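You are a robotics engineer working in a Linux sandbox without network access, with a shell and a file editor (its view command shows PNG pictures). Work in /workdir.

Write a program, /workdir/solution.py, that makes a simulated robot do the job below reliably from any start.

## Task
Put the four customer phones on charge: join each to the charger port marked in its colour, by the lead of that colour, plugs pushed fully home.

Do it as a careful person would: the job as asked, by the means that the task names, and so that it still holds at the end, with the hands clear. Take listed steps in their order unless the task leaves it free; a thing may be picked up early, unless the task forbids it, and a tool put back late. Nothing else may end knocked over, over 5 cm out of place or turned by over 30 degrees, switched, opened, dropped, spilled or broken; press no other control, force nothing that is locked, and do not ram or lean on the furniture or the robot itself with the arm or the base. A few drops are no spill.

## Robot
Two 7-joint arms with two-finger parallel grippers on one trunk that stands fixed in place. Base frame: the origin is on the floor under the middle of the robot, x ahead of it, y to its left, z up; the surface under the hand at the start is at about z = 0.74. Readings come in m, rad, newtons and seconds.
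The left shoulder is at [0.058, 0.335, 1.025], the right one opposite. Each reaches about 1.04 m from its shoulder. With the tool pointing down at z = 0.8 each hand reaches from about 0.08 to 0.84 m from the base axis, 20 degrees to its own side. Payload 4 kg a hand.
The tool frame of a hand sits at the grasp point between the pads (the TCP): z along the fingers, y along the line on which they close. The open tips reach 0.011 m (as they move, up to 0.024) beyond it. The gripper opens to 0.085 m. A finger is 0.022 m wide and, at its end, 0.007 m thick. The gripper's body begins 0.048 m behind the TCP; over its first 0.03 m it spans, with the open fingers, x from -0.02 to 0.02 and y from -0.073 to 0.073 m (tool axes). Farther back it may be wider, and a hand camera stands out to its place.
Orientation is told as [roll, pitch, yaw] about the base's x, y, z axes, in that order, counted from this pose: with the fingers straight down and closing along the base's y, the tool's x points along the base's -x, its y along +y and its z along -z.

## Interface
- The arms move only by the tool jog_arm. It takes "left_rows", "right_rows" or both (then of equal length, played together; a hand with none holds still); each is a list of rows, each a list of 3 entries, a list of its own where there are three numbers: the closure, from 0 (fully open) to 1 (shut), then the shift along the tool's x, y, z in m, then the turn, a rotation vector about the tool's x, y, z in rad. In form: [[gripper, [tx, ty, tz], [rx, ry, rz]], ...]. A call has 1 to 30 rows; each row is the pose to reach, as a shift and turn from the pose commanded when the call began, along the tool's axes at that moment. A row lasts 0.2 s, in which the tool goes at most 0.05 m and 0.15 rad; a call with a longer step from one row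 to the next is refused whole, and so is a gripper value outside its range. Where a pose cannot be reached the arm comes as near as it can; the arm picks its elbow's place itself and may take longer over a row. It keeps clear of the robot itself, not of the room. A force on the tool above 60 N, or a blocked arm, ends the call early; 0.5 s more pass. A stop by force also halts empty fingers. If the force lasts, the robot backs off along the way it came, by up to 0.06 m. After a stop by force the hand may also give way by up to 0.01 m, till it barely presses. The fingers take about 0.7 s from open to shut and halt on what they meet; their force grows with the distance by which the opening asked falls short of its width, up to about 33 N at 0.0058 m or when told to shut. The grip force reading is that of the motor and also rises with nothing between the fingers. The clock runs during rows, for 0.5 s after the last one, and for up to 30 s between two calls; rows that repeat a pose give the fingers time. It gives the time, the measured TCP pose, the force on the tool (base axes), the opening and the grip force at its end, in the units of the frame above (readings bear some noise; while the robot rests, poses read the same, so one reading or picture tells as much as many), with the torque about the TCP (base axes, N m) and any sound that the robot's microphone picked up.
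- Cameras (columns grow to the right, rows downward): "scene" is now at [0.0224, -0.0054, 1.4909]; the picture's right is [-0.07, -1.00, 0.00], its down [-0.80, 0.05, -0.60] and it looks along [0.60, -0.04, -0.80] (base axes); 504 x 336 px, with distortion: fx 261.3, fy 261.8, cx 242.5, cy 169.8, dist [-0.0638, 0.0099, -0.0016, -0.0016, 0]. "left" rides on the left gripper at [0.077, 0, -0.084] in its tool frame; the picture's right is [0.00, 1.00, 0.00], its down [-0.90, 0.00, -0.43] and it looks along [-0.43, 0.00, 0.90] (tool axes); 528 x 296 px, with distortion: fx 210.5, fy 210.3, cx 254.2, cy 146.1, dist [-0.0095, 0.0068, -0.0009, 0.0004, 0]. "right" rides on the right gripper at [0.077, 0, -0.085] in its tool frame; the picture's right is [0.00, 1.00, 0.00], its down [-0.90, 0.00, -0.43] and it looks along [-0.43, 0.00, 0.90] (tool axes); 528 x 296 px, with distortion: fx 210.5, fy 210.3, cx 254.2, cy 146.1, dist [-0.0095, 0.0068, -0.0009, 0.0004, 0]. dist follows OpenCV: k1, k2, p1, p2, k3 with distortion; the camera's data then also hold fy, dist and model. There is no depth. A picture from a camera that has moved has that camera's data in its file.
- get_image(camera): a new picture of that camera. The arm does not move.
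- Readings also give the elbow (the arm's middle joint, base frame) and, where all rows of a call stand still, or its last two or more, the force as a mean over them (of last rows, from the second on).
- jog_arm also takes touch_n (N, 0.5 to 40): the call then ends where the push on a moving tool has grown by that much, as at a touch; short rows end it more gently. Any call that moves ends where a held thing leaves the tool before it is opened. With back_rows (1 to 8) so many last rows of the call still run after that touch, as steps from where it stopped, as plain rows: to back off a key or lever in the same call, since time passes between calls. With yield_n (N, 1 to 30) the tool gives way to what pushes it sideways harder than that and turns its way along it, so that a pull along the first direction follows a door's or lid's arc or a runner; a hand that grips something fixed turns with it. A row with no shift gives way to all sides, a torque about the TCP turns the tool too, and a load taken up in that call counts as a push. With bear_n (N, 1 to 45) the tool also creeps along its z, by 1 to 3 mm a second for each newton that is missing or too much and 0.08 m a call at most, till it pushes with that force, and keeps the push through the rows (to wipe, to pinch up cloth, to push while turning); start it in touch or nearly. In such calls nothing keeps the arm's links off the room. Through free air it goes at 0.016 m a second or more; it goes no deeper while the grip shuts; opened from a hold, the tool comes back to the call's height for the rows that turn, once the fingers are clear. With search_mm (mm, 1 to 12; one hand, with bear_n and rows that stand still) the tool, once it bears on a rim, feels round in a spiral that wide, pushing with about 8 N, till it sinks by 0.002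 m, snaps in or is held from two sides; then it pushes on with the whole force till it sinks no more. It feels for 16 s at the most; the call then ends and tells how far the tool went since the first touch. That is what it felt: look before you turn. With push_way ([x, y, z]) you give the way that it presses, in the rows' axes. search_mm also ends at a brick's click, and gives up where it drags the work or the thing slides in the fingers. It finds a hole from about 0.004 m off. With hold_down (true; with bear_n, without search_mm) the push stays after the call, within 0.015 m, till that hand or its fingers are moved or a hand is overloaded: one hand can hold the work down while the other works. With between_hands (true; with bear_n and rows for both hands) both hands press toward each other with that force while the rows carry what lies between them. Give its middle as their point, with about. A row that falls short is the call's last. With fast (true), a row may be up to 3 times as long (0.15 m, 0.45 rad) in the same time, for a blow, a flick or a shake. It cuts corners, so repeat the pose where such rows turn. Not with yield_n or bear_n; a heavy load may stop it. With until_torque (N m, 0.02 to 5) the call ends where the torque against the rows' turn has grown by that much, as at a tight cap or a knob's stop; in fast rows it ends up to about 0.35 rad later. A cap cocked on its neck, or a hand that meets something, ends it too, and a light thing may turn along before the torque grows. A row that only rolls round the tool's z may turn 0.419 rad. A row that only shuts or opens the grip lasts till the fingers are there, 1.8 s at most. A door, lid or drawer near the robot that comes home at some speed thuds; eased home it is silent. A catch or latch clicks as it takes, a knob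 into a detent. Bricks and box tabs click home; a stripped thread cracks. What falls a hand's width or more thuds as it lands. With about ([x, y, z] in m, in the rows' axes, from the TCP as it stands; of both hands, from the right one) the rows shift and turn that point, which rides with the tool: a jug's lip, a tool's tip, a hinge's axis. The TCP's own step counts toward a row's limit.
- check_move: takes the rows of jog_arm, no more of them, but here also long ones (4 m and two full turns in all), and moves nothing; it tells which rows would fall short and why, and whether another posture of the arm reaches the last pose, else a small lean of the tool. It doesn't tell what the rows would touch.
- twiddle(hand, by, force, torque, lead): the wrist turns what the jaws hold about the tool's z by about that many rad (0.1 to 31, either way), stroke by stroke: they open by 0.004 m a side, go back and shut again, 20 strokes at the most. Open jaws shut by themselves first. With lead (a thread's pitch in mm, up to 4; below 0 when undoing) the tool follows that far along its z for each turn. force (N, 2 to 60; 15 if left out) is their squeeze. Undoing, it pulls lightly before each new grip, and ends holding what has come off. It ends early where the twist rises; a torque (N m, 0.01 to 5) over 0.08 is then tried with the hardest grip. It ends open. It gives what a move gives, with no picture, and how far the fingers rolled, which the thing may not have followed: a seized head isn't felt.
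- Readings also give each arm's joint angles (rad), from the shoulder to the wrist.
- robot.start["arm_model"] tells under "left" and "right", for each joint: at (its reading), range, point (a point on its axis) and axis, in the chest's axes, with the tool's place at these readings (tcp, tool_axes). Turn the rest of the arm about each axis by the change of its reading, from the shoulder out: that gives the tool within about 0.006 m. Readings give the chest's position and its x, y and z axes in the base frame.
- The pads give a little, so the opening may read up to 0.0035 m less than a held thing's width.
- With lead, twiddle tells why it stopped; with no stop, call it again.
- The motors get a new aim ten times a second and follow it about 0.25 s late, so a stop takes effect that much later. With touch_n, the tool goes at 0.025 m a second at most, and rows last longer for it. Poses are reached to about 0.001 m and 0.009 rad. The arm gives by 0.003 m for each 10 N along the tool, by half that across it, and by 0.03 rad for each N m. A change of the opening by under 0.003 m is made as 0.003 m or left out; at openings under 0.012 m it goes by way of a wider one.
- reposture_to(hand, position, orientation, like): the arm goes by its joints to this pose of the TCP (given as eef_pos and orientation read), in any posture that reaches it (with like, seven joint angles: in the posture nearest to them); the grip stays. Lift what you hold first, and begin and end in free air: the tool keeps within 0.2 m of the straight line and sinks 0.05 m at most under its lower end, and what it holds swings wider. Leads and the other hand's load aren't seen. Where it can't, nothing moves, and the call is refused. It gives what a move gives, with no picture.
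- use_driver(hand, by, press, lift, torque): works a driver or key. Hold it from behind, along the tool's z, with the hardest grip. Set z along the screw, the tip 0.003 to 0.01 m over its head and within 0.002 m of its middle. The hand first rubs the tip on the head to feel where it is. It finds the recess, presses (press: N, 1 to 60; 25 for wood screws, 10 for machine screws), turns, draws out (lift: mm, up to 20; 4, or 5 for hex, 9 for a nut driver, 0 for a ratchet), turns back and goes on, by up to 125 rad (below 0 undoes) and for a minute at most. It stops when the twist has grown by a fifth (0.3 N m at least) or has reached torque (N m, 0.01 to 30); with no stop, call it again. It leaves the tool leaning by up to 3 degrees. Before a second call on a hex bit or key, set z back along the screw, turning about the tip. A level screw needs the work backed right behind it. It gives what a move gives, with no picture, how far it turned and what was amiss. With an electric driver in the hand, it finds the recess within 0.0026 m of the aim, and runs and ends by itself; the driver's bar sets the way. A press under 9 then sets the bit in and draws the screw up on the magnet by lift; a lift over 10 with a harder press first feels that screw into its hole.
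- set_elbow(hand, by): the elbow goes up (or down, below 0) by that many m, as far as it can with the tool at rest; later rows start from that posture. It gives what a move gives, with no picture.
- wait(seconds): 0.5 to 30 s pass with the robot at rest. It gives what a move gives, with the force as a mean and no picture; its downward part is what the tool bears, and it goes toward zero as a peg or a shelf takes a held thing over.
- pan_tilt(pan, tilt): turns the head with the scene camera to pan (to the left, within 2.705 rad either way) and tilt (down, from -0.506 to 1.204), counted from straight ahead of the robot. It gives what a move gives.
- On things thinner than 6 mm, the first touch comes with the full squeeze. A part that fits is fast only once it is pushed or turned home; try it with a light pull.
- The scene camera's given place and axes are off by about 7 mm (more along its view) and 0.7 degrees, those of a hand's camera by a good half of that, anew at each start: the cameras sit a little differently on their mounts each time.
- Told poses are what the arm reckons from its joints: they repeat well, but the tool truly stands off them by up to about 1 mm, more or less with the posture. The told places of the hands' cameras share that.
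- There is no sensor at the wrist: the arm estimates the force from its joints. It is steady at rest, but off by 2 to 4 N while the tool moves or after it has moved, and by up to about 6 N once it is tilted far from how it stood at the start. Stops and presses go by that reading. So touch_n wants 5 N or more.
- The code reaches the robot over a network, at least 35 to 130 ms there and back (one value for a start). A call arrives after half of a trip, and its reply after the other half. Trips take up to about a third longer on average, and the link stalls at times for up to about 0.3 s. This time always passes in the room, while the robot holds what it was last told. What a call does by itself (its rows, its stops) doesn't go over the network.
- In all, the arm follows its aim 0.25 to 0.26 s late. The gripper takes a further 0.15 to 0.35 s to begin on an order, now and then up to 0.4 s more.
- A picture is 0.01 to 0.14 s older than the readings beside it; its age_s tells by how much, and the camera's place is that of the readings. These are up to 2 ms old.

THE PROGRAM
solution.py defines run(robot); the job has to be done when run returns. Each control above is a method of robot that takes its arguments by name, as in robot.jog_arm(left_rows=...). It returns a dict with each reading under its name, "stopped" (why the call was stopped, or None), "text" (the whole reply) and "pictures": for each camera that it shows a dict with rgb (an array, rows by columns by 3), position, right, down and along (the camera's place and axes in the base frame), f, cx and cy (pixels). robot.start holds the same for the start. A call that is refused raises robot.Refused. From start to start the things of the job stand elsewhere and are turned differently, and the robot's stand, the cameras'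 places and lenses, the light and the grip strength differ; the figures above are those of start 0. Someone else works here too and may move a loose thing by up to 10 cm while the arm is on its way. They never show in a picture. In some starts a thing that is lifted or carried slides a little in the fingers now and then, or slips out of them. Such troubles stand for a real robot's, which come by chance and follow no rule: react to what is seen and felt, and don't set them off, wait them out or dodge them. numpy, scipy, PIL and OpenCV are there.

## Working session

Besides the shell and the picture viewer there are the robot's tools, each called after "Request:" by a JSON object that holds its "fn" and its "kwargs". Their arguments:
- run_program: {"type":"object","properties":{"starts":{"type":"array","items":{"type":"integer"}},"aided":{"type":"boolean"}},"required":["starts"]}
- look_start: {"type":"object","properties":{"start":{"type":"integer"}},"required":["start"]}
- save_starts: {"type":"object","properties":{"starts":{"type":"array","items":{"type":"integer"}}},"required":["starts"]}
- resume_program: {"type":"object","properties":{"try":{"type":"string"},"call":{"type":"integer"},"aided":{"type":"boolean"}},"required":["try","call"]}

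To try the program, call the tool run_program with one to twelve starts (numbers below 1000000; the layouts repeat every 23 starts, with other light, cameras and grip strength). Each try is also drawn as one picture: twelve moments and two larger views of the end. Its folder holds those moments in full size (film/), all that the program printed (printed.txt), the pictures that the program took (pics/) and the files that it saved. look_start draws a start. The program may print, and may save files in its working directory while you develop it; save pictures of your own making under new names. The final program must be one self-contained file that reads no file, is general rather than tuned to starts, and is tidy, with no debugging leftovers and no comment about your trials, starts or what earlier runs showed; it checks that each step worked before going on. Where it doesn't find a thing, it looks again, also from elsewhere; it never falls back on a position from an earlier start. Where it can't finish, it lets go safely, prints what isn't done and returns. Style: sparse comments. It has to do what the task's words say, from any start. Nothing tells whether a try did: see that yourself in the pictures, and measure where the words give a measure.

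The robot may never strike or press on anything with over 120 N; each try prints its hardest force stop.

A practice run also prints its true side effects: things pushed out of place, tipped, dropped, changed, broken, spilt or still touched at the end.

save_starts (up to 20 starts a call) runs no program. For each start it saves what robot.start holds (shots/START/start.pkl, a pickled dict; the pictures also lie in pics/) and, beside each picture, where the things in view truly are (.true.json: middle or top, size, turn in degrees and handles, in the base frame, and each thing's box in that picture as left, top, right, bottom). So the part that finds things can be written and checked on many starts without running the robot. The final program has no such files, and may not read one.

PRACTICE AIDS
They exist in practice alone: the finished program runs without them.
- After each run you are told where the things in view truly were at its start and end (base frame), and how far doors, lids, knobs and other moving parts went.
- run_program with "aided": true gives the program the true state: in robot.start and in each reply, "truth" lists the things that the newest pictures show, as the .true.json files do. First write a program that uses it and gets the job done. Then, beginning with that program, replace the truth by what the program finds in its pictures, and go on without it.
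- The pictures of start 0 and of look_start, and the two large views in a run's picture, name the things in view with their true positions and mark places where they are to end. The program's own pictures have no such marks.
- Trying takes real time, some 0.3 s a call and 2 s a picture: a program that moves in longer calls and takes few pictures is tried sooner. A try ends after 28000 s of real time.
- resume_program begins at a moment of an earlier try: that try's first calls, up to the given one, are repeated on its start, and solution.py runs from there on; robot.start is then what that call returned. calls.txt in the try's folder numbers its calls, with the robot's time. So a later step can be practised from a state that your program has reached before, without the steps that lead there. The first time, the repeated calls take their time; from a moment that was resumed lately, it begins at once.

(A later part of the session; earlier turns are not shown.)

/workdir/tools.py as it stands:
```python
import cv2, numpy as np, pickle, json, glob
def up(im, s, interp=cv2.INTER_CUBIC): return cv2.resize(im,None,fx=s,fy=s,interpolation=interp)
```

```bash
cd /workdir; python3 -c "
from tools import *
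rows=[]
for s in range(23):
    im=cv2.imread(f'shots/{s}/pics/000_scene.png')
    x=up(im[70:230,120:370],2)
    cv2.putText(x,str(s),(5,20),0,0.7,(0,0,255),2)
    rows.append(x)
rows.append(rows[0]*0)
cv2.imwrite('v/a.png',np.vstack([np.hstack(rows[i:i+3]) for i in range(0,12,3)]))
cv2.imwrite('v/b.png',np.vstack([np.hstack(rows[i:i+3]) for i in range(12,24,3)]))
for s in range(23):
    seen={}
    for c in ['scene','left','right']:
        for t in json.load(open(f'shots/{s}/pics/000_{c}.true.json'))['things']:
            seen[t['name']]=t
    print(s, ' '.join('%s%s:%.2f,%.2f,%d,%d'%(n[0],n.split()[1][0],*t['centre'][:2],t['yaw']+90,t['tilt']) for n,t in seen.items() if 'plug' in n))
    for n,t in seen.items():
        if 'lead' in n or 'plug' in n or n in ('inner frame','teal battery','frame rest','rose gold cover'): continue
        print('  ',n,{k:v for k,v in t.items() if k not in('name','box')})
"
```

```text
0 gw:0.63,0.25,26,90 gs:0.66,0.20,26,90 rw:0.59,0.08,-10,90 rs:0.59,0.03,-10,90 yw:0.56,-0.02,31,90 yp:0.59,-0.06,31,90 bw:0.59,-0.18,-16,90 bp:0.58,-0.23,-16,90
1 gw:0.57,0.22,32,90 gs:0.60,0.17,32,90 rw:0.56,0.09,-1,90 rs:0.56,0.04,-1,90 yw:0.56,-0.01,-10,90 yp:0.55,-0.06,-10,90 bw:0.54,-0.16,-16,90 bp:0.53,-0.21,-16,90
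   red customer phone {'centre': [0.796, 0.141, 0.795], 'size': [0.07, 0.146, 0.01], 'yaw': -90.0, 'tilt': 0, 'foot_top_z': [0.79, 0.799]}
2 gw:0.65,0.21,-22,90 gs:0.63,0.17,-22,90 rw:0.59,0.11,9,90 rs:0.60,0.06,9,90 yw:0.60,-0.01,5,90 yp:0.60,-0.06,5,90 bw:0.59,-0.16,18,90 bp:0.61,-0.20,18,90
3 gw:0.59,0.17,-24,90 gs:0.57,0.12,-24,90 rw:0.57,0.07,12,90 rs:0.59,0.01,12,90 yw:0.56,-0.05,13,90 yp:0.56,-0.09,18,90 bw:0.62,-0.14,2,90 bp:0.62,-0.19,-2,90
   red customer phone {'centre': [0.796, 0.141, 0.795], 'size': [0.07, 0.146, 0.01], 'yaw': -90.0, 'tilt': 0, 'foot_top_z': [0.79, 0.799]}
4 gw:0.67,0.18,21,90 gs:0.69,0.13,21,90 rw:0.60,0.02,33,90 rs:0.63,-0.02,33,90 yw:0.59,-0.07,-8,88 yp:0.59,-0.12,-8,90 bw:0.62,-0.22,-12,90 bp:0.62,-0.27,-12,90
5 gw:0.51,0.06,-2,90 gs:0.50,0.01,-2,90 rw:0.60,0.01,26,90 rs:0.62,-0.04,26,90 yw:0.56,-0.12,-24,89 yp:0.54,-0.17,-25,90 bw:0.54,-0.21,-7,90 bp:0.53,-0.26,-7,90
   yellow customer phone {'centre': [0.783, -0.241, 0.798], 'size': [0.052, 0.12, 0.016], 'yaw': -90.0, 'tilt': 0, 'foot_top_z': [0.79, 0.806]}
   black charger {'centre': [0.487, -0.646, 0.751], 'size': [0.036, 0.06, 0.022], 'yaw': -96.0, 'tilt': 0, 'foot_top_z': [0.74, 0.762]}
6 gw:0.59,0.25,29,90 gs:0.61,0.20,29,90 rw:0.62,0.10,5,90 rs:0.62,0.05,5,90 yw:0.56,0.02,8,90 yp:0.57,-0.04,8,90 bw:0.57,-0.10,31,90 bp:0.60,-0.14,31,90
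7 gw:0.59,0.22,21,90 gs:0.61,0.17,21,90 rw:0.56,0.13,-2,88 rs:0.56,0.08,-4,90 yw:0.59,0.03,0,90 yp:0.59,-0.02,0,90 bw:0.61,-0.13,26,90 bp:0.63,-0.18,26,90
8 gw:0.51,0.11,8,87 gs:0.52,0.06,8,90 rw:0.61,0.13,-1,90 rs:0.61,0.07,-1,90 yw:0.57,-0.01,17,90 yp:0.59,-0.06,17,90 bw:0.57,-0.18,35,90 bp:0.61,-0.22,35,90
   yellow customer phone {'centre': [0.783, -0.141, 0.798], 'size': [0.052, 0.12, 0.016], 'yaw': -90.0, 'tilt': 0, 'foot_top_z': [0.79, 0.806]}
9 gw:0.61,0.20,10,90 gs:0.62,0.15,10,90 rw:0.55,0.11,33,90 rs:0.57,0.06,35,90 yw:0.58,-0.04,-4,90 yp:0.58,-0.07,-2,90 bw:0.61,-0.16,15,90 bp:0.63,-0.21,15,90
10 gw:0.52,0.12,15,90 gs:0.53,0.07,15,90 rw:0.60,0.11,-6,90 rs:0.60,0.06,-6,90 yw:0.59,-0.03,19,90 yp:0.61,-0.08,19,90 bw:0.59,-0.15,22,90 bp:0.62,-0.20,22,90
   yellow customer phone {'centre': [0.783, -0.141, 0.798], 'size': [0.052, 0.12, 0.016], 'yaw': -90.0, 'tilt': 0, 'foot_top_z': [0.79, 0.806]}
   black charger {'centre': [0.487, -0.546, 0.751], 'size': [0.036, 0.06, 0.022], 'yaw': -96.0, 'tilt': 0, 'foot_top_z': [0.74, 0.762]}
   leaflet {'centre': [0.794, -0.499, 0.873], 'size': [0.42, 0.193, 0.265], 'yaw': -90.0, 'tilt': 0, 'foot_top_z': [0.74, 1.005]}
11 gw:0.61,0.21,-11,90 gs:0.60,0.15,-11,90 rw:0.59,0.09,-4,90 rs:0.58,0.03,-4,90 yw:0.56,-0.01,-11,90 yp:0.56,-0.06,-11,90 bw:0.60,-0.11,22,90 bp:0.63,-0.15,22,90
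   red customer phone {'centre': [0.796, 0.141, 0.795], 'size': [0.07, 0.146, 0.01], 'yaw': -90.0, 'tilt': 0, 'foot_top_z': [0.79, 0.799]}
12 gw:0.57,0.08,19,90 gs:0.59,0.03,20,90 rw:0.61,-0.03,-11,90 rs:0.60,-0.08,-12,90 yw:0.54,-0.09,-3,90 yp:0.54,-0.14,-3,90 bw:0.56,-0.23,-11,90 bp:0.55,-0.29,-11,90
13 gw:0.59,0.24,37,90 gs:0.62,0.20,37,90 rw:0.55,0.08,29,90 rs:0.57,0.03,29,90 yw:0.55,-0.02,19,90 yp:0.57,-0.07,19,90 bw:0.54,-0.14,36,90 bp:0.58,-0.18,36,90
   yellow customer phone {'centre': [0.783, -0.141, 0.798], 'size': [0.052, 0.12, 0.016], 'yaw': -90.0, 'tilt': 0, 'foot_top_z': [0.79, 0.806]}
14 gw:0.52,0.22,30,90 gs:0.55,0.17,30,90 rw:0.60,0.04,4,90 rs:0.61,-0.01,4,90 yw:0.54,0.06,-12,90 yp:0.53,0.00,-12,88 bw:0.60,-0.07,19,90 bp:0.62,-0.12,19,90
15 gw:0.50,0.16,13,90 gs:0.51,0.11,13,90 rw:0.61,0.11,-20,90 rs:0.60,0.06,-20,90 yw:0.58,-0.03,14,90 yp:0.60,-0.08,14,90 bw:0.54,-0.12,-8,90 bp:0.54,-0.18,-8,90
16 gw:0.60,0.24,25,90 gs:0.62,0.20,25,90 rw:0.53,0.07,21,90 rs:0.55,0.02,21,90 yw:0.56,-0.05,6,90 yp:0.57,-0.10,4,87 bw:0.61,-0.14,-18,90 bp:0.60,-0.19,-18,90
17 gw:0.64,0.22,-31,90 gs:0.61,0.18,-31,90 rw:0.58,0.11,-6,90 rs:0.57,0.06,-6,90 yw:0.55,-0.01,-1,90 yp:0.56,-0.06,-1,90 bw:0.58,-0.18,28,90 bp:0.61,-0.22,28,90
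18 gw:0.55,0.17,18,90 gs:0.57,0.12,18,90 rw:0.62,0.08,1,90 rs:0.62,0.03,1,90 yw:0.56,-0.03,-12,90 yp:0.55,-0.09,-12,90 bw:0.57,-0.15,7,90 bp:0.58,-0.20,7,90
19 gw:0.60,0.18,-35,90 gs:0.57,0.14,-35,90 rw:0.58,0.04,25,90 rs:0.60,-0.01,24,90 yw:0.57,-0.05,-36,87 yp:0.54,-0.10,-36,87 bw:0.65,-0.20,7,90 bp:0.66,-0.25,7,90
   yellow customer phone {'centre': [0.783, -0.141, 0.798], 'size': [0.052, 0.12, 0.016], 'yaw': -90.0, 'tilt': 0, 'foot_top_z': [0.79, 0.806]}
   red customer phone {'centre': [0.796, 0.141, 0.795], 'size': [0.07, 0.146, 0.01], 'yaw': -90.0, 'tilt': 0, 'foot_top_z': [0.79, 0.799]}
20 gw:0.63,0.23,-15,90 gs:0.62,0.17,-15,90 rw:0.59,0.11,-23,90 rs:0.57,0.06,-23,90 yw:0.55,0.00,14,90 yp:0.56,-0.05,14,90 bw:0.56,-0.09,7,90 bp:0.57,-0.14,7,90
   yellow customer phone {'centre': [0.783, -0.091, 0.798], 'size': [0.052, 0.12, 0.016], 'yaw': -90.0, 'tilt': 0, 'foot_top_z': [0.79, 0.806]}
21 gw:0.55,0.18,12,90 gs:0.56,0.13,12,90 rw:0.54,0.09,9,90 rs:0.55,0.04,5,88 yw:0.60,-0.01,-24,90 yp:0.58,-0.06,-23,90 bw:0.59,-0.15,-27,90 bp:0.57,-0.19,-27,90
22 gw:0.59,0.14,-13,90 gs:0.58,0.09,-13,90 rw:0.56,-0.03,-18,90 rs:0.54,-0.07,-18,90 yw:0.56,-0.12,14,90 yp:0.56,-0.17,16,90 bw:0.59,-0.24,-25,90 bp:0.57,-0.29,-26,90
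```

View /workdir/v/a.png

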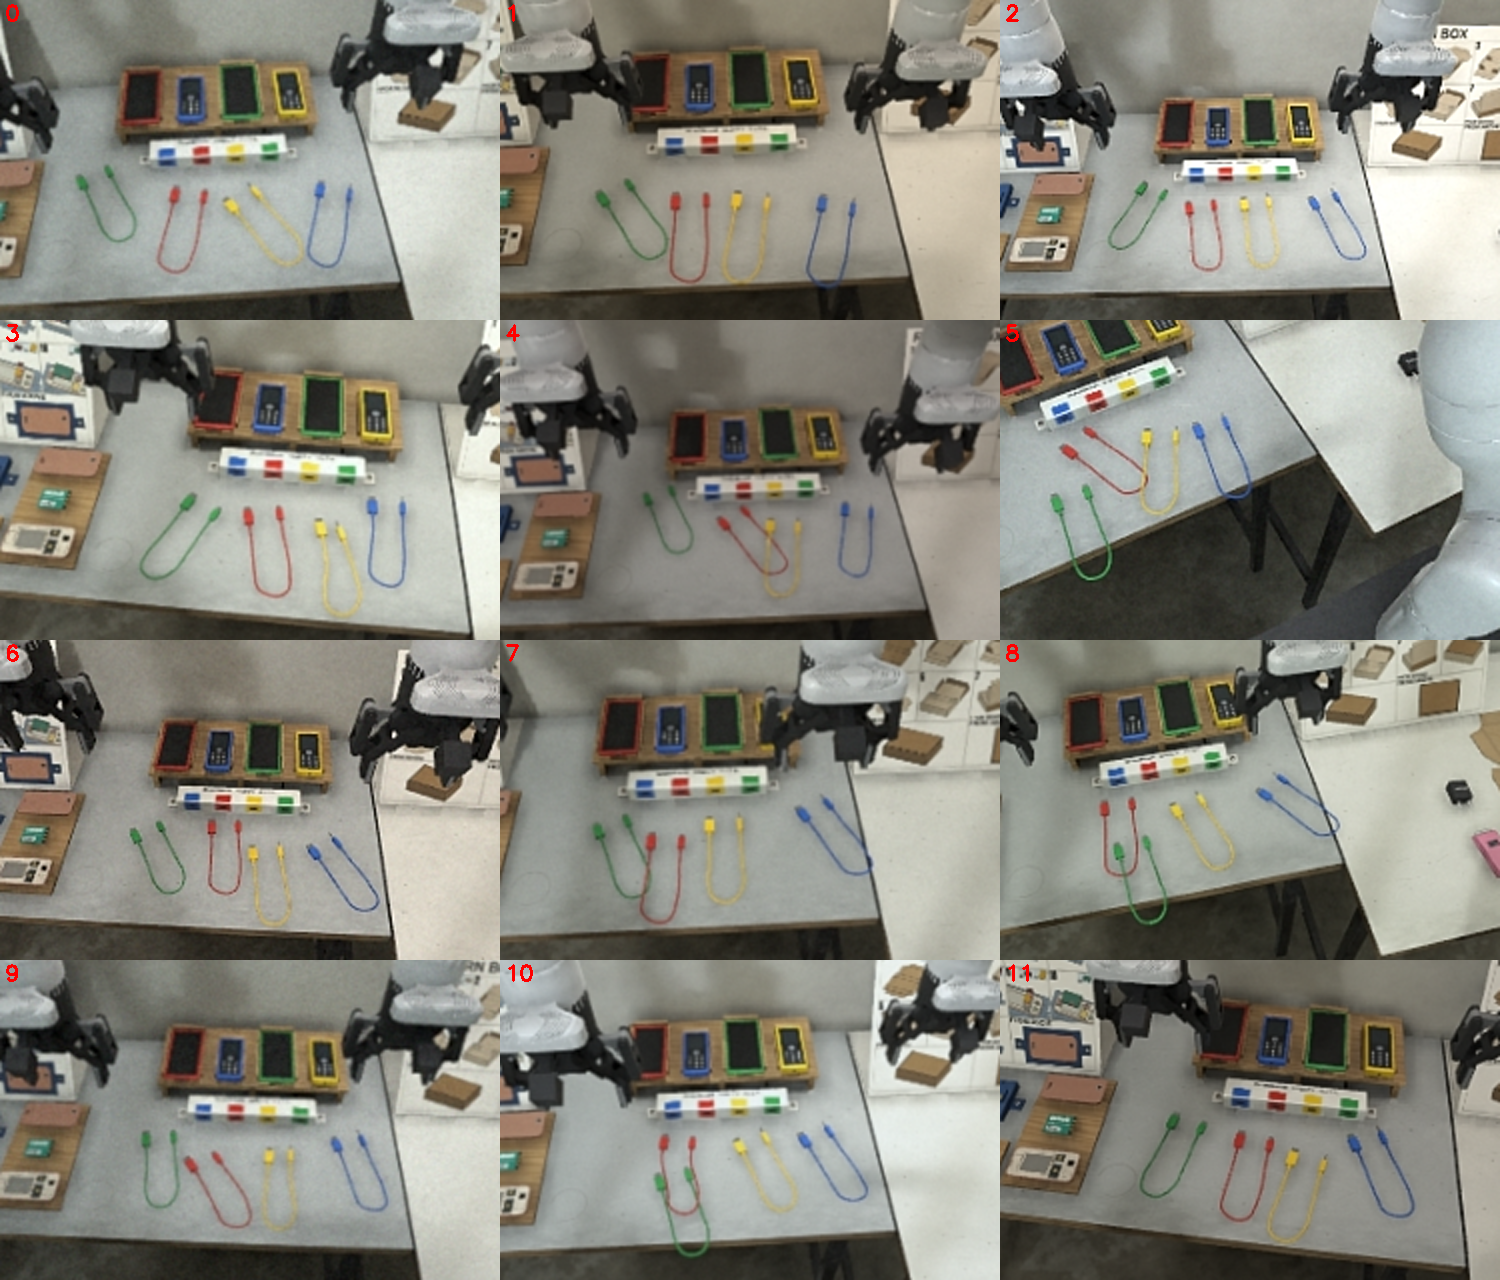

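View /workdir/v/b.png

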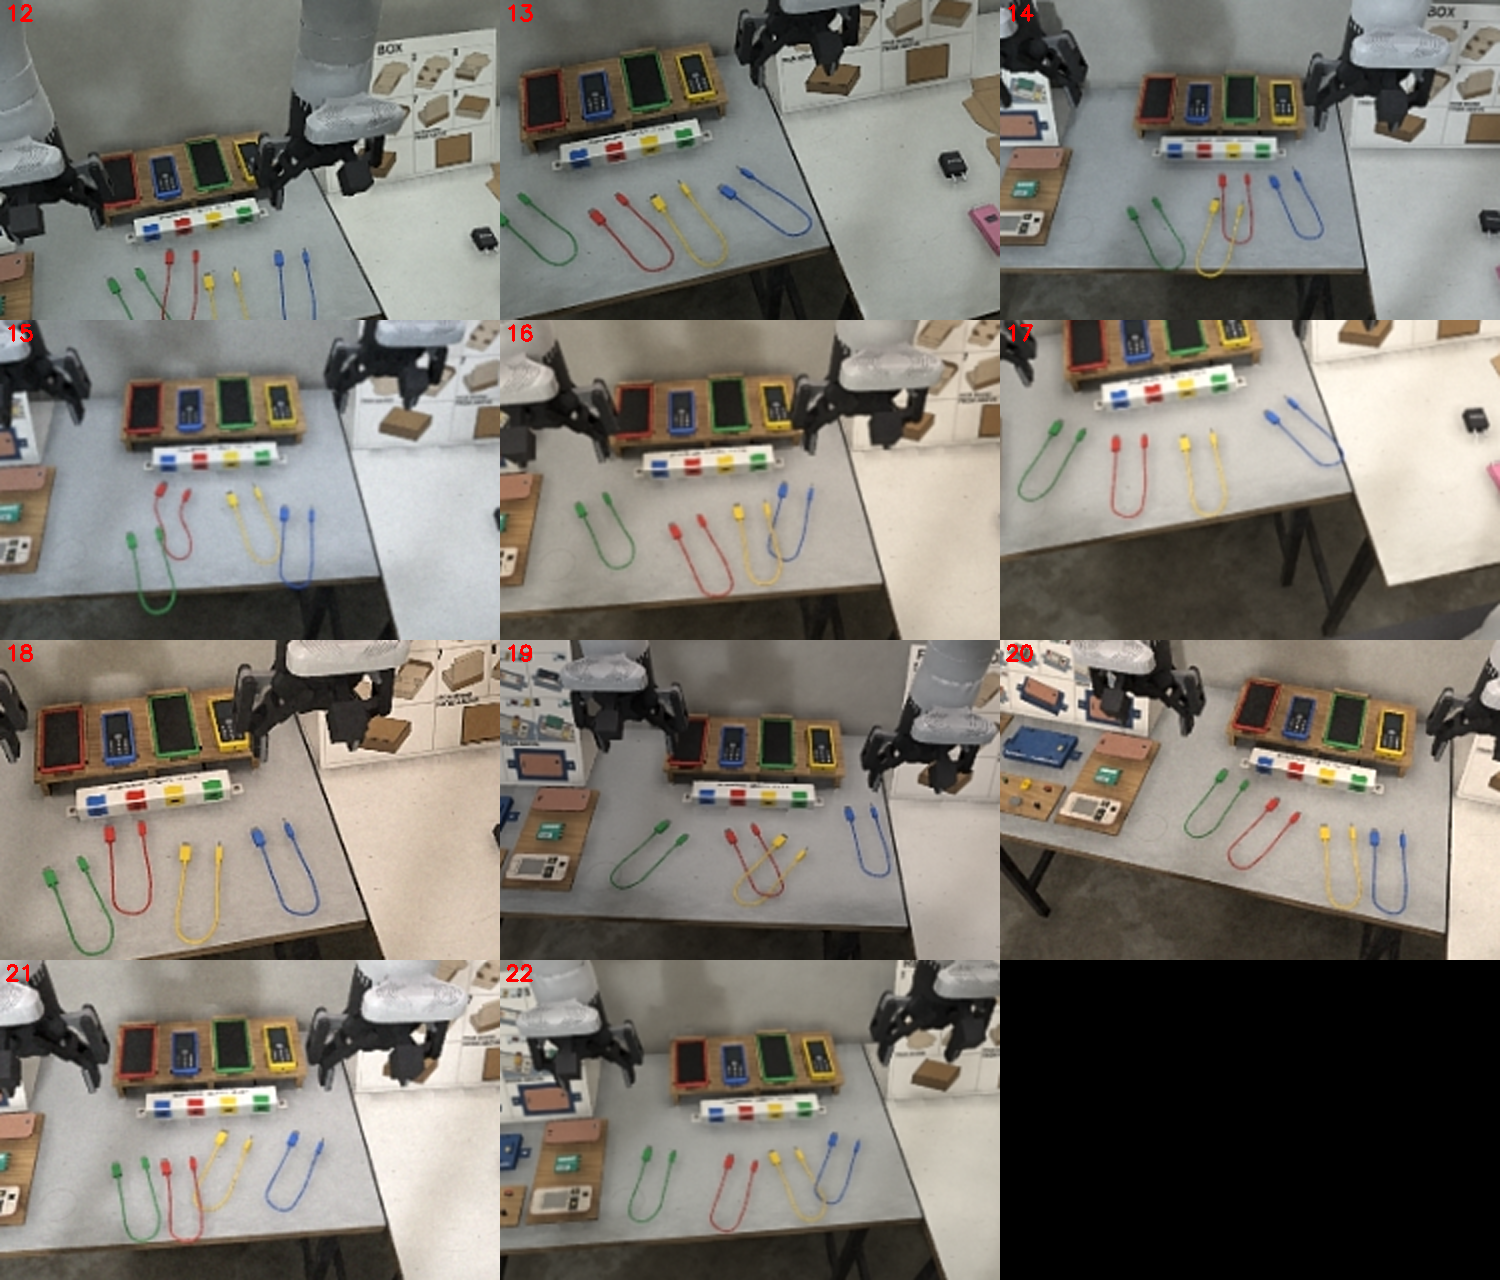

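```bash
cd /workdir; cat > base.py <<'E'
import numpy as np, cv2, json, pickle
from scipy.spatial.transform import Rotation as Rot
R0 = np.diag([-1.0, 1.0, -1.0])
def rpy(r=0,p=0,y=0): return Rot.from_euler('xyz',[r,p,y]).as_matrix()@R0
class Arm:
    def __init__(s, robot, side):
        s.robot=robot; s.side=side; s.grip=0.0; s.take(robot.start)
    def take(s, r):
        s.r=r
        s.p=np.array(r[s.side+'_eef_pos'],float); s.R=rpy(*r[s.side+'_orientation'])
        s.f=np.array(r[s.side+'_ft_force']); s.gap=r[s.side+'_finger_gap']
        return r
    def rows(s,p,R,step=0.04,turn=0.13,grip=None):
        d=s.R.T@(np.array(p)-s.p); w=Rot.from_matrix(s.R.T@R).as_rotvec()
        n=int(max(1,np.ceil(np.linalg.norm(d)/step),np.ceil(np.linalg.norm(w)/turn)))
        if grip is not None: s.grip=grip
        return [[s.grip,(d*k/n).tolist(),(w*k/n).tolist()] for k in range(1,n+1)]
    def go(s,p,R=None,step=0.04,grip=None,hold=0,**kw):
        rows=s.rows(p,s.R if R is None else R,step,grip=grip)
        rows+=[rows[-1]]*hold
        return s.take(s.robot.jog_arm(**{s.side+'_rows':rows},**kw))
    def look(s):
        r=s.robot.get_image(camera=s.side)
        return r
E
cat > e1.py <<'E'
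def run(robot):
    a=Arm(robot,'right'); b=Arm(robot,'left')
    seen={}
    def look(a):
        r=a.look()
        for t in r.get('truth',[]): seen[t['name']]=t
        print(a.p, r.keys() if not seen else '')
        return r
    r=a.go([0.62,-0.05,0.92],rpy()); print(r['text']); print(r.keys(), r['pictures'].keys())
    r=look(a); print(r['text']); print(r.keys())
    for y in (-0.10,0.0,0.08):
        a.go([0.655,y,0.83],rpy()); look(a)
    for y in (0.08,0.0,-0.1):
        a.go([0.66,y,0.825],rpy(0,-0.6,0)); look(a)
    a.go([0.66,-0.1,0.86],rpy(0,-0.6,0))
    for y in (-0.14,-0.05,0.05,0.14):
        a.go([0.73,y,0.86],rpy(0,-0.6,0)); look(a)
    a.go([0.70,0.05,0.92],rpy(0,0,0))
    a.go([0.83,0.05,0.92],rpy(0,0,0));look(a)
    a.go([0.83,-0.08,0.92],rpy(0,0,0));look(a)
    a.go([0.6,-0.04,0.9],rpy(0,0,0))
    a.go([0.6,-0.04,0.79],rpy(0,0,0.5));look(a)
    a.go([0.6,0.055,0.79],rpy(0,0,-0.17));look(a)
    for t in seen.values(): print(t)
E
cat base.py e1.py > solution.py
```

```text
(no output)
```

Request:
{"fn": "run_program", "kwargs": {"starts": [0], "aided": true}}

```text
start 0: the program ran to its end; ended at 29 s after 33 calls; force stops 0; side effects: none; picture: runs/004_start0/film.png
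truly, at the start (base frame, m): green charging lead middle [0.564, 0.187, 0.742]; green wide plug middle [0.633, 0.25, 0.744], turned -64.0 degrees; green small plug middle [0.657, 0.203, 0.743], turned -64.0 degrees; red charging lead middle [0.502, 0.071, 0.742]; red wide plug middle [0.594, 0.081, 0.744], turned -100.0 degrees; red small plug middle [0.586, 0.03, 0.743], turned -100.0 degrees; yellow charging lead middle [0.5, -0.087, 0.742]; yellow wide plug middle [0.563, -0.018, 0.744], turned -59.0 degrees; yellow pin plug middle [0.593, -0.061, 0.744], turned -59.0 degrees; blue charging lead middle [0.494, -0.177, 0.742]; blue wide plug middle [0.588, -0.177, 0.744], turned -106.0 degrees; blue pin plug middle [0.577, -0.228, 0.744], turned -106.0 degrees; inner frame middle [0.485, 0.392, 0.759], turned -90.0 degrees; teal battery middle [0.569, 0.392, 0.758], turned -90.0 degrees; frame rest middle [0.569, 0.392, 0.75], turned -90.0 degrees; rose gold cover middle [0.651, 0.392, 0.759], turned -90.0 degrees
truly, at the end (base frame, m): green charging lead middle [0.564, 0.187, 0.742]; green wide plug middle [0.633, 0.25, 0.744], turned -64.0 degrees; green small plug middle [0.657, 0.203, 0.743], turned -64.0 degrees; red charging lead middle [0.502, 0.071, 0.742]; red wide plug middle [0.594, 0.081, 0.744], turned -100.0 degrees; red small plug middle [0.586, 0.03, 0.743], turned -100.0 degrees; yellow charging lead middle [0.5, -0.087, 0.742]; yellow wide plug middle [0.563, -0.018, 0.744], turned -59.0 degrees; yellow pin plug middle [0.593, -0.061, 0.744], turned -59.0 degrees; blue charging lead middle [0.494, -0.177, 0.742]; blue wide plug middle [0.588, -0.177, 0.744], turned -106.0 degrees; blue pin plug middle [0.577, -0.228, 0.744], turned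 -106.0 degrees; blue customer phone middle [0.781, 0.047, 0.797], turned -90.0 degrees; red customer phone middle [0.796, 0.141, 0.795], turned -90.0 degrees; green customer phone middle [0.799, -0.047, 0.795], turned -90.0 degrees; yellow customer phone middle [0.783, -0.141, 0.798], turned -90.0 degrees
: [0.74, 0.748]}
{'name': 'green small plug', 'centre': [0.657, 0.203, 0.743], 'size': [0.012, 0.007, 0.036], 'yaw': -64.0, 'tilt': 90, 'foot_top_z': [0.74, 0.747]}
{'name': 'red charging lead', 'centre': [0.502, 0.071, 0.742], 'corners': [[0.444, 0.066, 0.742], [0.57, 0.033, 0.743], [0.575, 0.085, 0.744], [0.456, 0.102, 0.742]], 'top_z': 0.744}
{'name': 'red wide plug', 'centre': [0.594, 0.081, 0.744], 'size': [0.016, 0.008, 0.043], 'yaw': -100.0, 'tilt': 90, 'foot_top_z': [0.74, 0.748]}
{'name': 'red small plug', 'centre': [0.586, 0.03, 0.743], 'size': [0.012, 0.007, 0.036], 'yaw': -100.0, 'tilt': 90, 'foot_top_z': [0.74, 0.747]}
{'name': 'yellow charging lead', 'centre': [0.5, -0.087, 0.742], 'corners': [[0.444, -0.099, 0.742], [0.462, -0.128, 0.742], [0.575, -0.072, 0.744], [0.546, -0.028, 0.744]], 'top_z': 0.744}
{'name': 'yellow wide plug', 'centre': [0.563, -0.018, 0.744], 'size': [0.016, 0.008, 0.043], 'yaw': -59.0, 'tilt': 90, 'foot_top_z': [0.74, 0.748]}
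{'name': 'yellow pin plug', 'centre': [0.593, -0.061, 0.744], 'size': [0.009, 0.009, 0.046], 'yaw': -59.0, 'tilt': 90, 'foot_top_z': [0.74, 0.749]}
{'name': 'blue charging lead', 'centre': [0.494, -0.177, 0.742], 'corners': [[0.438, -0.177, 0.742], [0.557, -0.222, 0.744], [0.569, -0.171, 0.744], [0.456, -0.14, 0.742]], 'top_z': 0.744}
{'name': 'blue wide plug', 'centre': [0.588, -0.177, 0.744], 'size': [0.016, 0.008, 0.043], 'yaw': -106.0, 'tilt': 90, 'foot_top_z': [0.74, 0.748]}
{'name': 'blue pin plug', 'centre': [0.577, -0.228, 0.744], 'size': [0.009, 0.009, 0.046], 'yaw': -106.0, 'tilt': 90, 'foot_top_z': [0.74, 0.749]}
{'name': 'green customer phone', 'centre': [0.799, -0.047, 0.795], 'size': [0.072, 0.152, 0.01], 'yaw': -90.0, 'tilt': 0, 'foot_top_z': [0.79, 0.799]}
{'name': 'yellow customer phone', 'centre': [0.783, -0.141, 0.798], 'size': [0.052, 0.12, 0.016], 'yaw': -90.0, 'tilt': 0, 'foot_top_z': [0.79, 0.806]}
{'name': 'blue customer phone', 'centre': [0.781, 0.047, 0.797], 'size': [0.05, 0.116, 0.015], 'yaw': -90.0, 'tilt': 0, 'foot_top_z': [0.79, 0.805]}
{'name': 'inner frame', 'centre': [0.485, 0.392, 0.759], 'size': [0.112, 0.058, 0.007], 'yaw': -90.0, 'tilt': 0, 'foot_top_z': [0.756, 0.763]}
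{'name': 'red customer phone', 'centre': [0.796, 0.141, 0.795], 'size': [0.07, 0.146, 0.01], 'yaw': -90.0, 'tilt': 0, 'foot_top_z': [0.79, 0.799]}
{'name': 'rose gold cover', 'centre': [0.651, 0.392, 0.759], 'size': [0.112, 0.058, 0.005], 'yaw': -90.0, 'tilt': 0, 'foot_top_z': [0.756, 0.761]}
```

```bash
cd /workdir; ls runs/004_start0 runs/004_start0/pics runs/004_start0/film| head -70; head -60 runs/004_start0/printed.txt | cut -c1-400; head -10 runs/004_start0/calls.txt | cut -c1-300
```

```text
runs/004_start0:
calls.txt
film
film.png
pics
printed.txt
solution.py

runs/004_start0/film:
00_0s.png
01_6s.png
02_6s.png
03_11s.png
04_11s.png
05_16s.png
06_16s.png
07_22s.png
08_22s.png
09_28s.png
10_28s.png
11_29s.png

runs/004_start0/pics:
000_left.json
000_left.png
000_right.json
000_right.png
000_scene.json
000_scene.png
002_right.json
002_right.png
004_right.json
004_right.png
006_right.json
006_right.png
009_right.json
009_right.png
011_right.json
011_right.png
013_right.json
013_right.png
016_right.json
016_right.png
019_right.json
019_right.png
021_right.json
021_right.png
024_right.json
024_right.png
026_right.json
026_right.png
029_right.json
029_right.png
032_right.json
032_right.png
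035_right.json
035_right.png
038_right.json
038_right.png
time_s: 1.9
left_eef_pos: [0.4794, 0.2551, 1.0127]
left_orientation: [-0.002, 0.0, 0.002]
left_ft_force: [0.0, 0.1, 0.4]
left_ft_torque: [-0.12, -0.05, -0.05]
left_finger_gap: 0.0852
left_grasp_force: 0.0
left_joint angles: [-0.421, 0.445, -0.88, 1.573, 0.351, 1.29, 2.632]
left_elbow: [0.2179, 0.409, 1.407]
right_eef_pos: [0.6199, -0.0499, 0.9199]
right_orientation: [0.0, -0.002, -0.004]
right_ft_force: [0.0, -0.5, -0.4]
right_ft_torque: [-0.06, -0.04, 0.15]
right_finger_gap: 0.0852
right_grasp_force: 0.1
right_joint angles: [0.168, 0.993, -0.843, 0.913, 0.681, 1.463, 2.335]
right_elbow: [0.4062, -0.2792, 1.2591]
right joints allow a turn about the tool's z of: [5.934, -0.873]
chest position: [0.0001, 0.0001, 1.025]
chest axes: [[1.0, 0.0001, 0.0], [-0.0001, 1.0, 0.0], [0.0, 0.0, 1.0]]
head pan, tilt: [-0.068, 0.932]
dict_keys(['stopped', 'text', 'time_s', 'left_eef_pos', 'left_orientation', 'left_ft_force', 'left_ft_torque', 'left_finger_gap', 'left_grasp_force', 'left_joint angles', 'left_elbow', 'right_eef_pos', 'right_orientation', 'right_ft_force', 'right_ft_torque', 'right_finger_gap', 'right_grasp_force', 'right_joint angles', 'right_elbow', "right joints allow a turn about the tool's z of", 'chest posi
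[ 0.6199 -0.0499  0.9199] 
taken
dict_keys(['stopped', 'text', 'taken', 'truth', 'pictures'])
[ 0.6552 -0.1001  0.8299] 
[ 6.549e-01 -2.000e-04  8.306e-01] 
[0.6547 0.0799 0.8297] 
[0.6602 0.0806 0.8256] 
[6.604e-01 1.000e-04 8.244e-01] 
[ 0.6591 -0.1003  0.825 ] 
[ 0.7305 -0.1394  0.8597] 
[ 0.7298 -0.0506  0.8606] 
[0.7298 0.0492 0.8609] 
[0.7299 0.1401 0.8598] 
[0.711  0.0803 0.899 ] 
[0.7157 0.0704 0.8994] 
[ 0.6002 -0.0412  0.7908] 
[0.5994 0.0553 0.789 ] 
{'name': 'green charging lead', 'centre': [0.564, 0.187, 0.742], 'corners': [[0.507, 0.182, 0.742], [0.521, 0.15, 0.742], [0.642, 0.196, 0.743], [0.616, 0.241, 0.744]], 'top_z': 0.744}
{'name': 'green wide plug', 'centre': [0.633, 0.25, 0.744], 'size': [0.016, 0.008, 0.043], 'yaw': -64.0, 'tilt': 90, 'foot_top_z': [0.74, 0.748]}
{'name': 'green small plug', 'centre': [0.657, 0.203, 0.743], 'size': [0.012, 0.007, 0.036], 'yaw': -64.0, 'tilt': 90, 'foot_top_z': [0.74, 0.747]}
{'name': 'red charging lead', 'centre': [0.502, 0.071, 0.742], 'corners': [[0.444, 0.066, 0.742], [0.57, 0.033, 0.743], [0.575, 0.085, 0.744], [0.456, 0.102, 0.742]], 'top_z': 0.744}
{'name': 'red wide plug', 'centre': [0.594, 0.081, 0.744], 'size': [0.016, 0.008, 0.043], 'yaw': -100.0, 'tilt': 90, 'foot_top_z': [0.74, 0.748]}
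{'name': 'red small plug', 'centre': [0.586, 0.03, 0.743], 'size': [0.012, 0.007, 0.036], 'yaw': -100.0, 'tilt': 90, 'foot_top_z': [0.74, 0.747]}
{'name': 'yellow charging lead', 'centre': [0.5, -0.087, 0.742], 'corners': [[0.444, -0.099, 0.742], [0.462, -0.128, 0.742], [0.575, -0.072, 0.744], [0.546, -0.028, 0.744]], 'top_z': 0.744}
{'name': 'yellow wide plug', 'centre': [0.563, -0.018, 0.744], 'size': [0.016, 0.008, 0.043], 'yaw': -59.0, 'tilt': 90, 'foot_top_z': [0.74, 0.748]}
{'name': 'yellow pin plug', 'centre': [0.593, -0.061, 0.744], 'size': [0.009, 0.009, 0.046], 'yaw': -59.0, 'tilt': 90, 'foot_top_z': [0.74, 0.749]}
{'name': 'blue charging lead', 'centre': [0.494, -0.177, 0.742], 'corners': [[0.438, -0.177, 0.742], [0.557, -0.222, 0.744], [0.569, -0.171, 0.744], [0.456, -0.14, 0.742]], 'top_z': 0.744}
{'name': 'blue wide plug', 'centre': [0.588, -0.177, 0.744], 'size': [0.016, 0.008, 0.043], 'yaw': -106.0, 'tilt': 90, 'foot_top_z': [0.74, 0.748]}
{'name': 'blue pin plug', 'centre': [0.577, -0.228, 0.744], 'size': [0.009, 0.009, 0.046], 'yaw': -106.0, 'tilt': 90, 'foot_top_z': [0.74, 0.749]}
{'name': 'green customer phone', 'centre': [0.799, -0.047, 0.795], 'size': [0.072, 0.152, 0.01], 'yaw': -90.0, 'tilt': 0, 'foot_top_z': [0.79, 0.799]}
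{'name': 'yellow customer phone', 'centre': [0.783, -0.141, 0.798], 'size': [0.052, 0.12, 0.016], 'yaw': -90.0, 'tilt': 0, 'foot_top_z': [0.79, 0.806]}
{'name': 'blue customer phone', 'centre': [0.781, 0.047, 0.797], 'size': [0.05, 0.116, 0.015], 'yaw': -90.0, 'tilt': 0, 'foot_top_z': [0.79, 0.805]}
{'name': 'inner frame', 'centre': [0.485, 0.392, 0.759], 'size': [0.112, 0.058, 0.007], 'yaw': -90.0, 'tilt': 0, 'foot_top_z': [0.756, 0.763]}
{'name': 'red customer phone', 'centre': [0.796, 0.141, 0.795], 'size': [0.07, 0.146, 0.01], 'yaw': -90.0, 'tilt': 0, 'foot_top_z': [0.79, 0.799]}
{'name': 'rose gold cover', 'centre': [0.651, 0.392, 0.759], 'size': [0.112, 0.058, 0.005], 'yaw': -90.0, 'tilt': 0, 'foot_top_z': [0.756, 0.761]}
1 1.9 s jog_arm
2 1.9 s get_image
3 3.1 s jog_arm
4 3.1 s get_image
5 4.4 s jog_arm
6 4.5 s get_image
7 5.8 s jog_arm
8 5.9 s get_image
9 7.9 s jog_arm
10 8.0 s get_image
```

View /workdir/runs/004_start0/film.png

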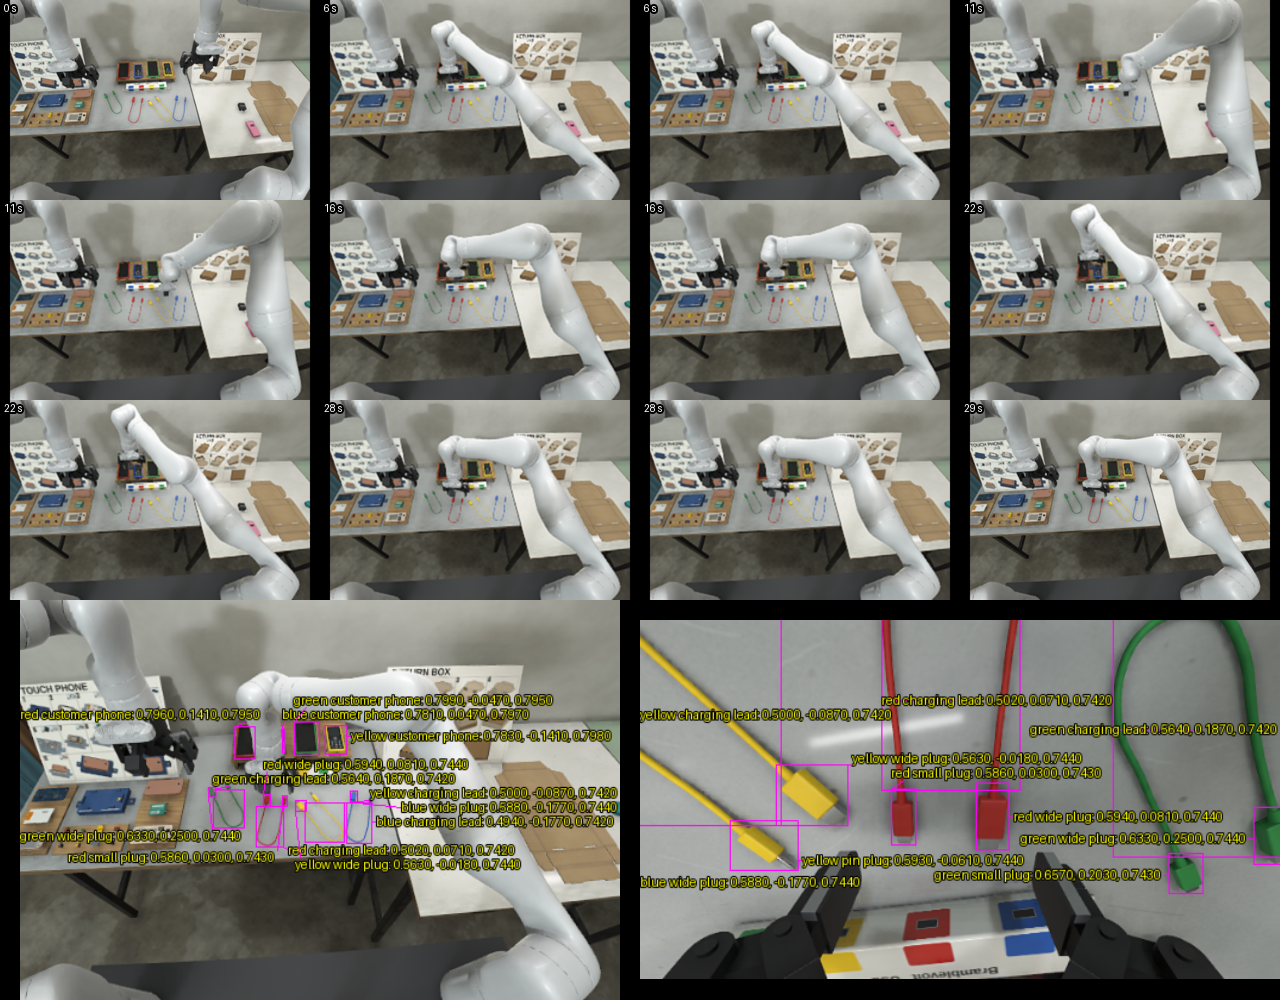

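```bash
cd /workdir; cat >> tools.py <<'E'
def sheet(files,out,cols=2,s=1.4,crop=None,rot=True,label=True):
    ims=[]
    for f in files:
        im=cv2.imread(f) if isinstance(f,str) else f
        if crop: im=im[crop[1]:crop[3],crop[0]:crop[2]]
        if rot and not(isinstance(f,str) and 'scene' in f): im=im[::-1,::-1]
        im=up(np.ascontiguousarray(im),s)
        if label and isinstance(f,str): cv2.putText(im,f.split('/')[-1][:-4],(3,14),0,0.5,(255,0,255),1)
        ims.append(im)
    h=max(i.shape[0] for i in ims); w=max(i.shape[1] for i in ims)
    ims=[cv2.copyMakeBorder(i,0,h-i.shape[0]+2,0,w-i.shape[1]+2,0) for i in ims]
    while len(ims)%cols: ims.append(ims[0]*0)
    cv2.imwrite(out,np.vstack([np.hstack(ims[i:i+cols]) for i in range(0,len(ims),cols)]))
E
python3 -c "
from tools import *
f=sorted(glob.glob('runs/004_start0/pics/*right.png'))[1:]
sheet([f[i] for i in (0,2,5,7,8,9,10,11)],'v/a.png',2,1.5)
"
```

```text
(no output)
```

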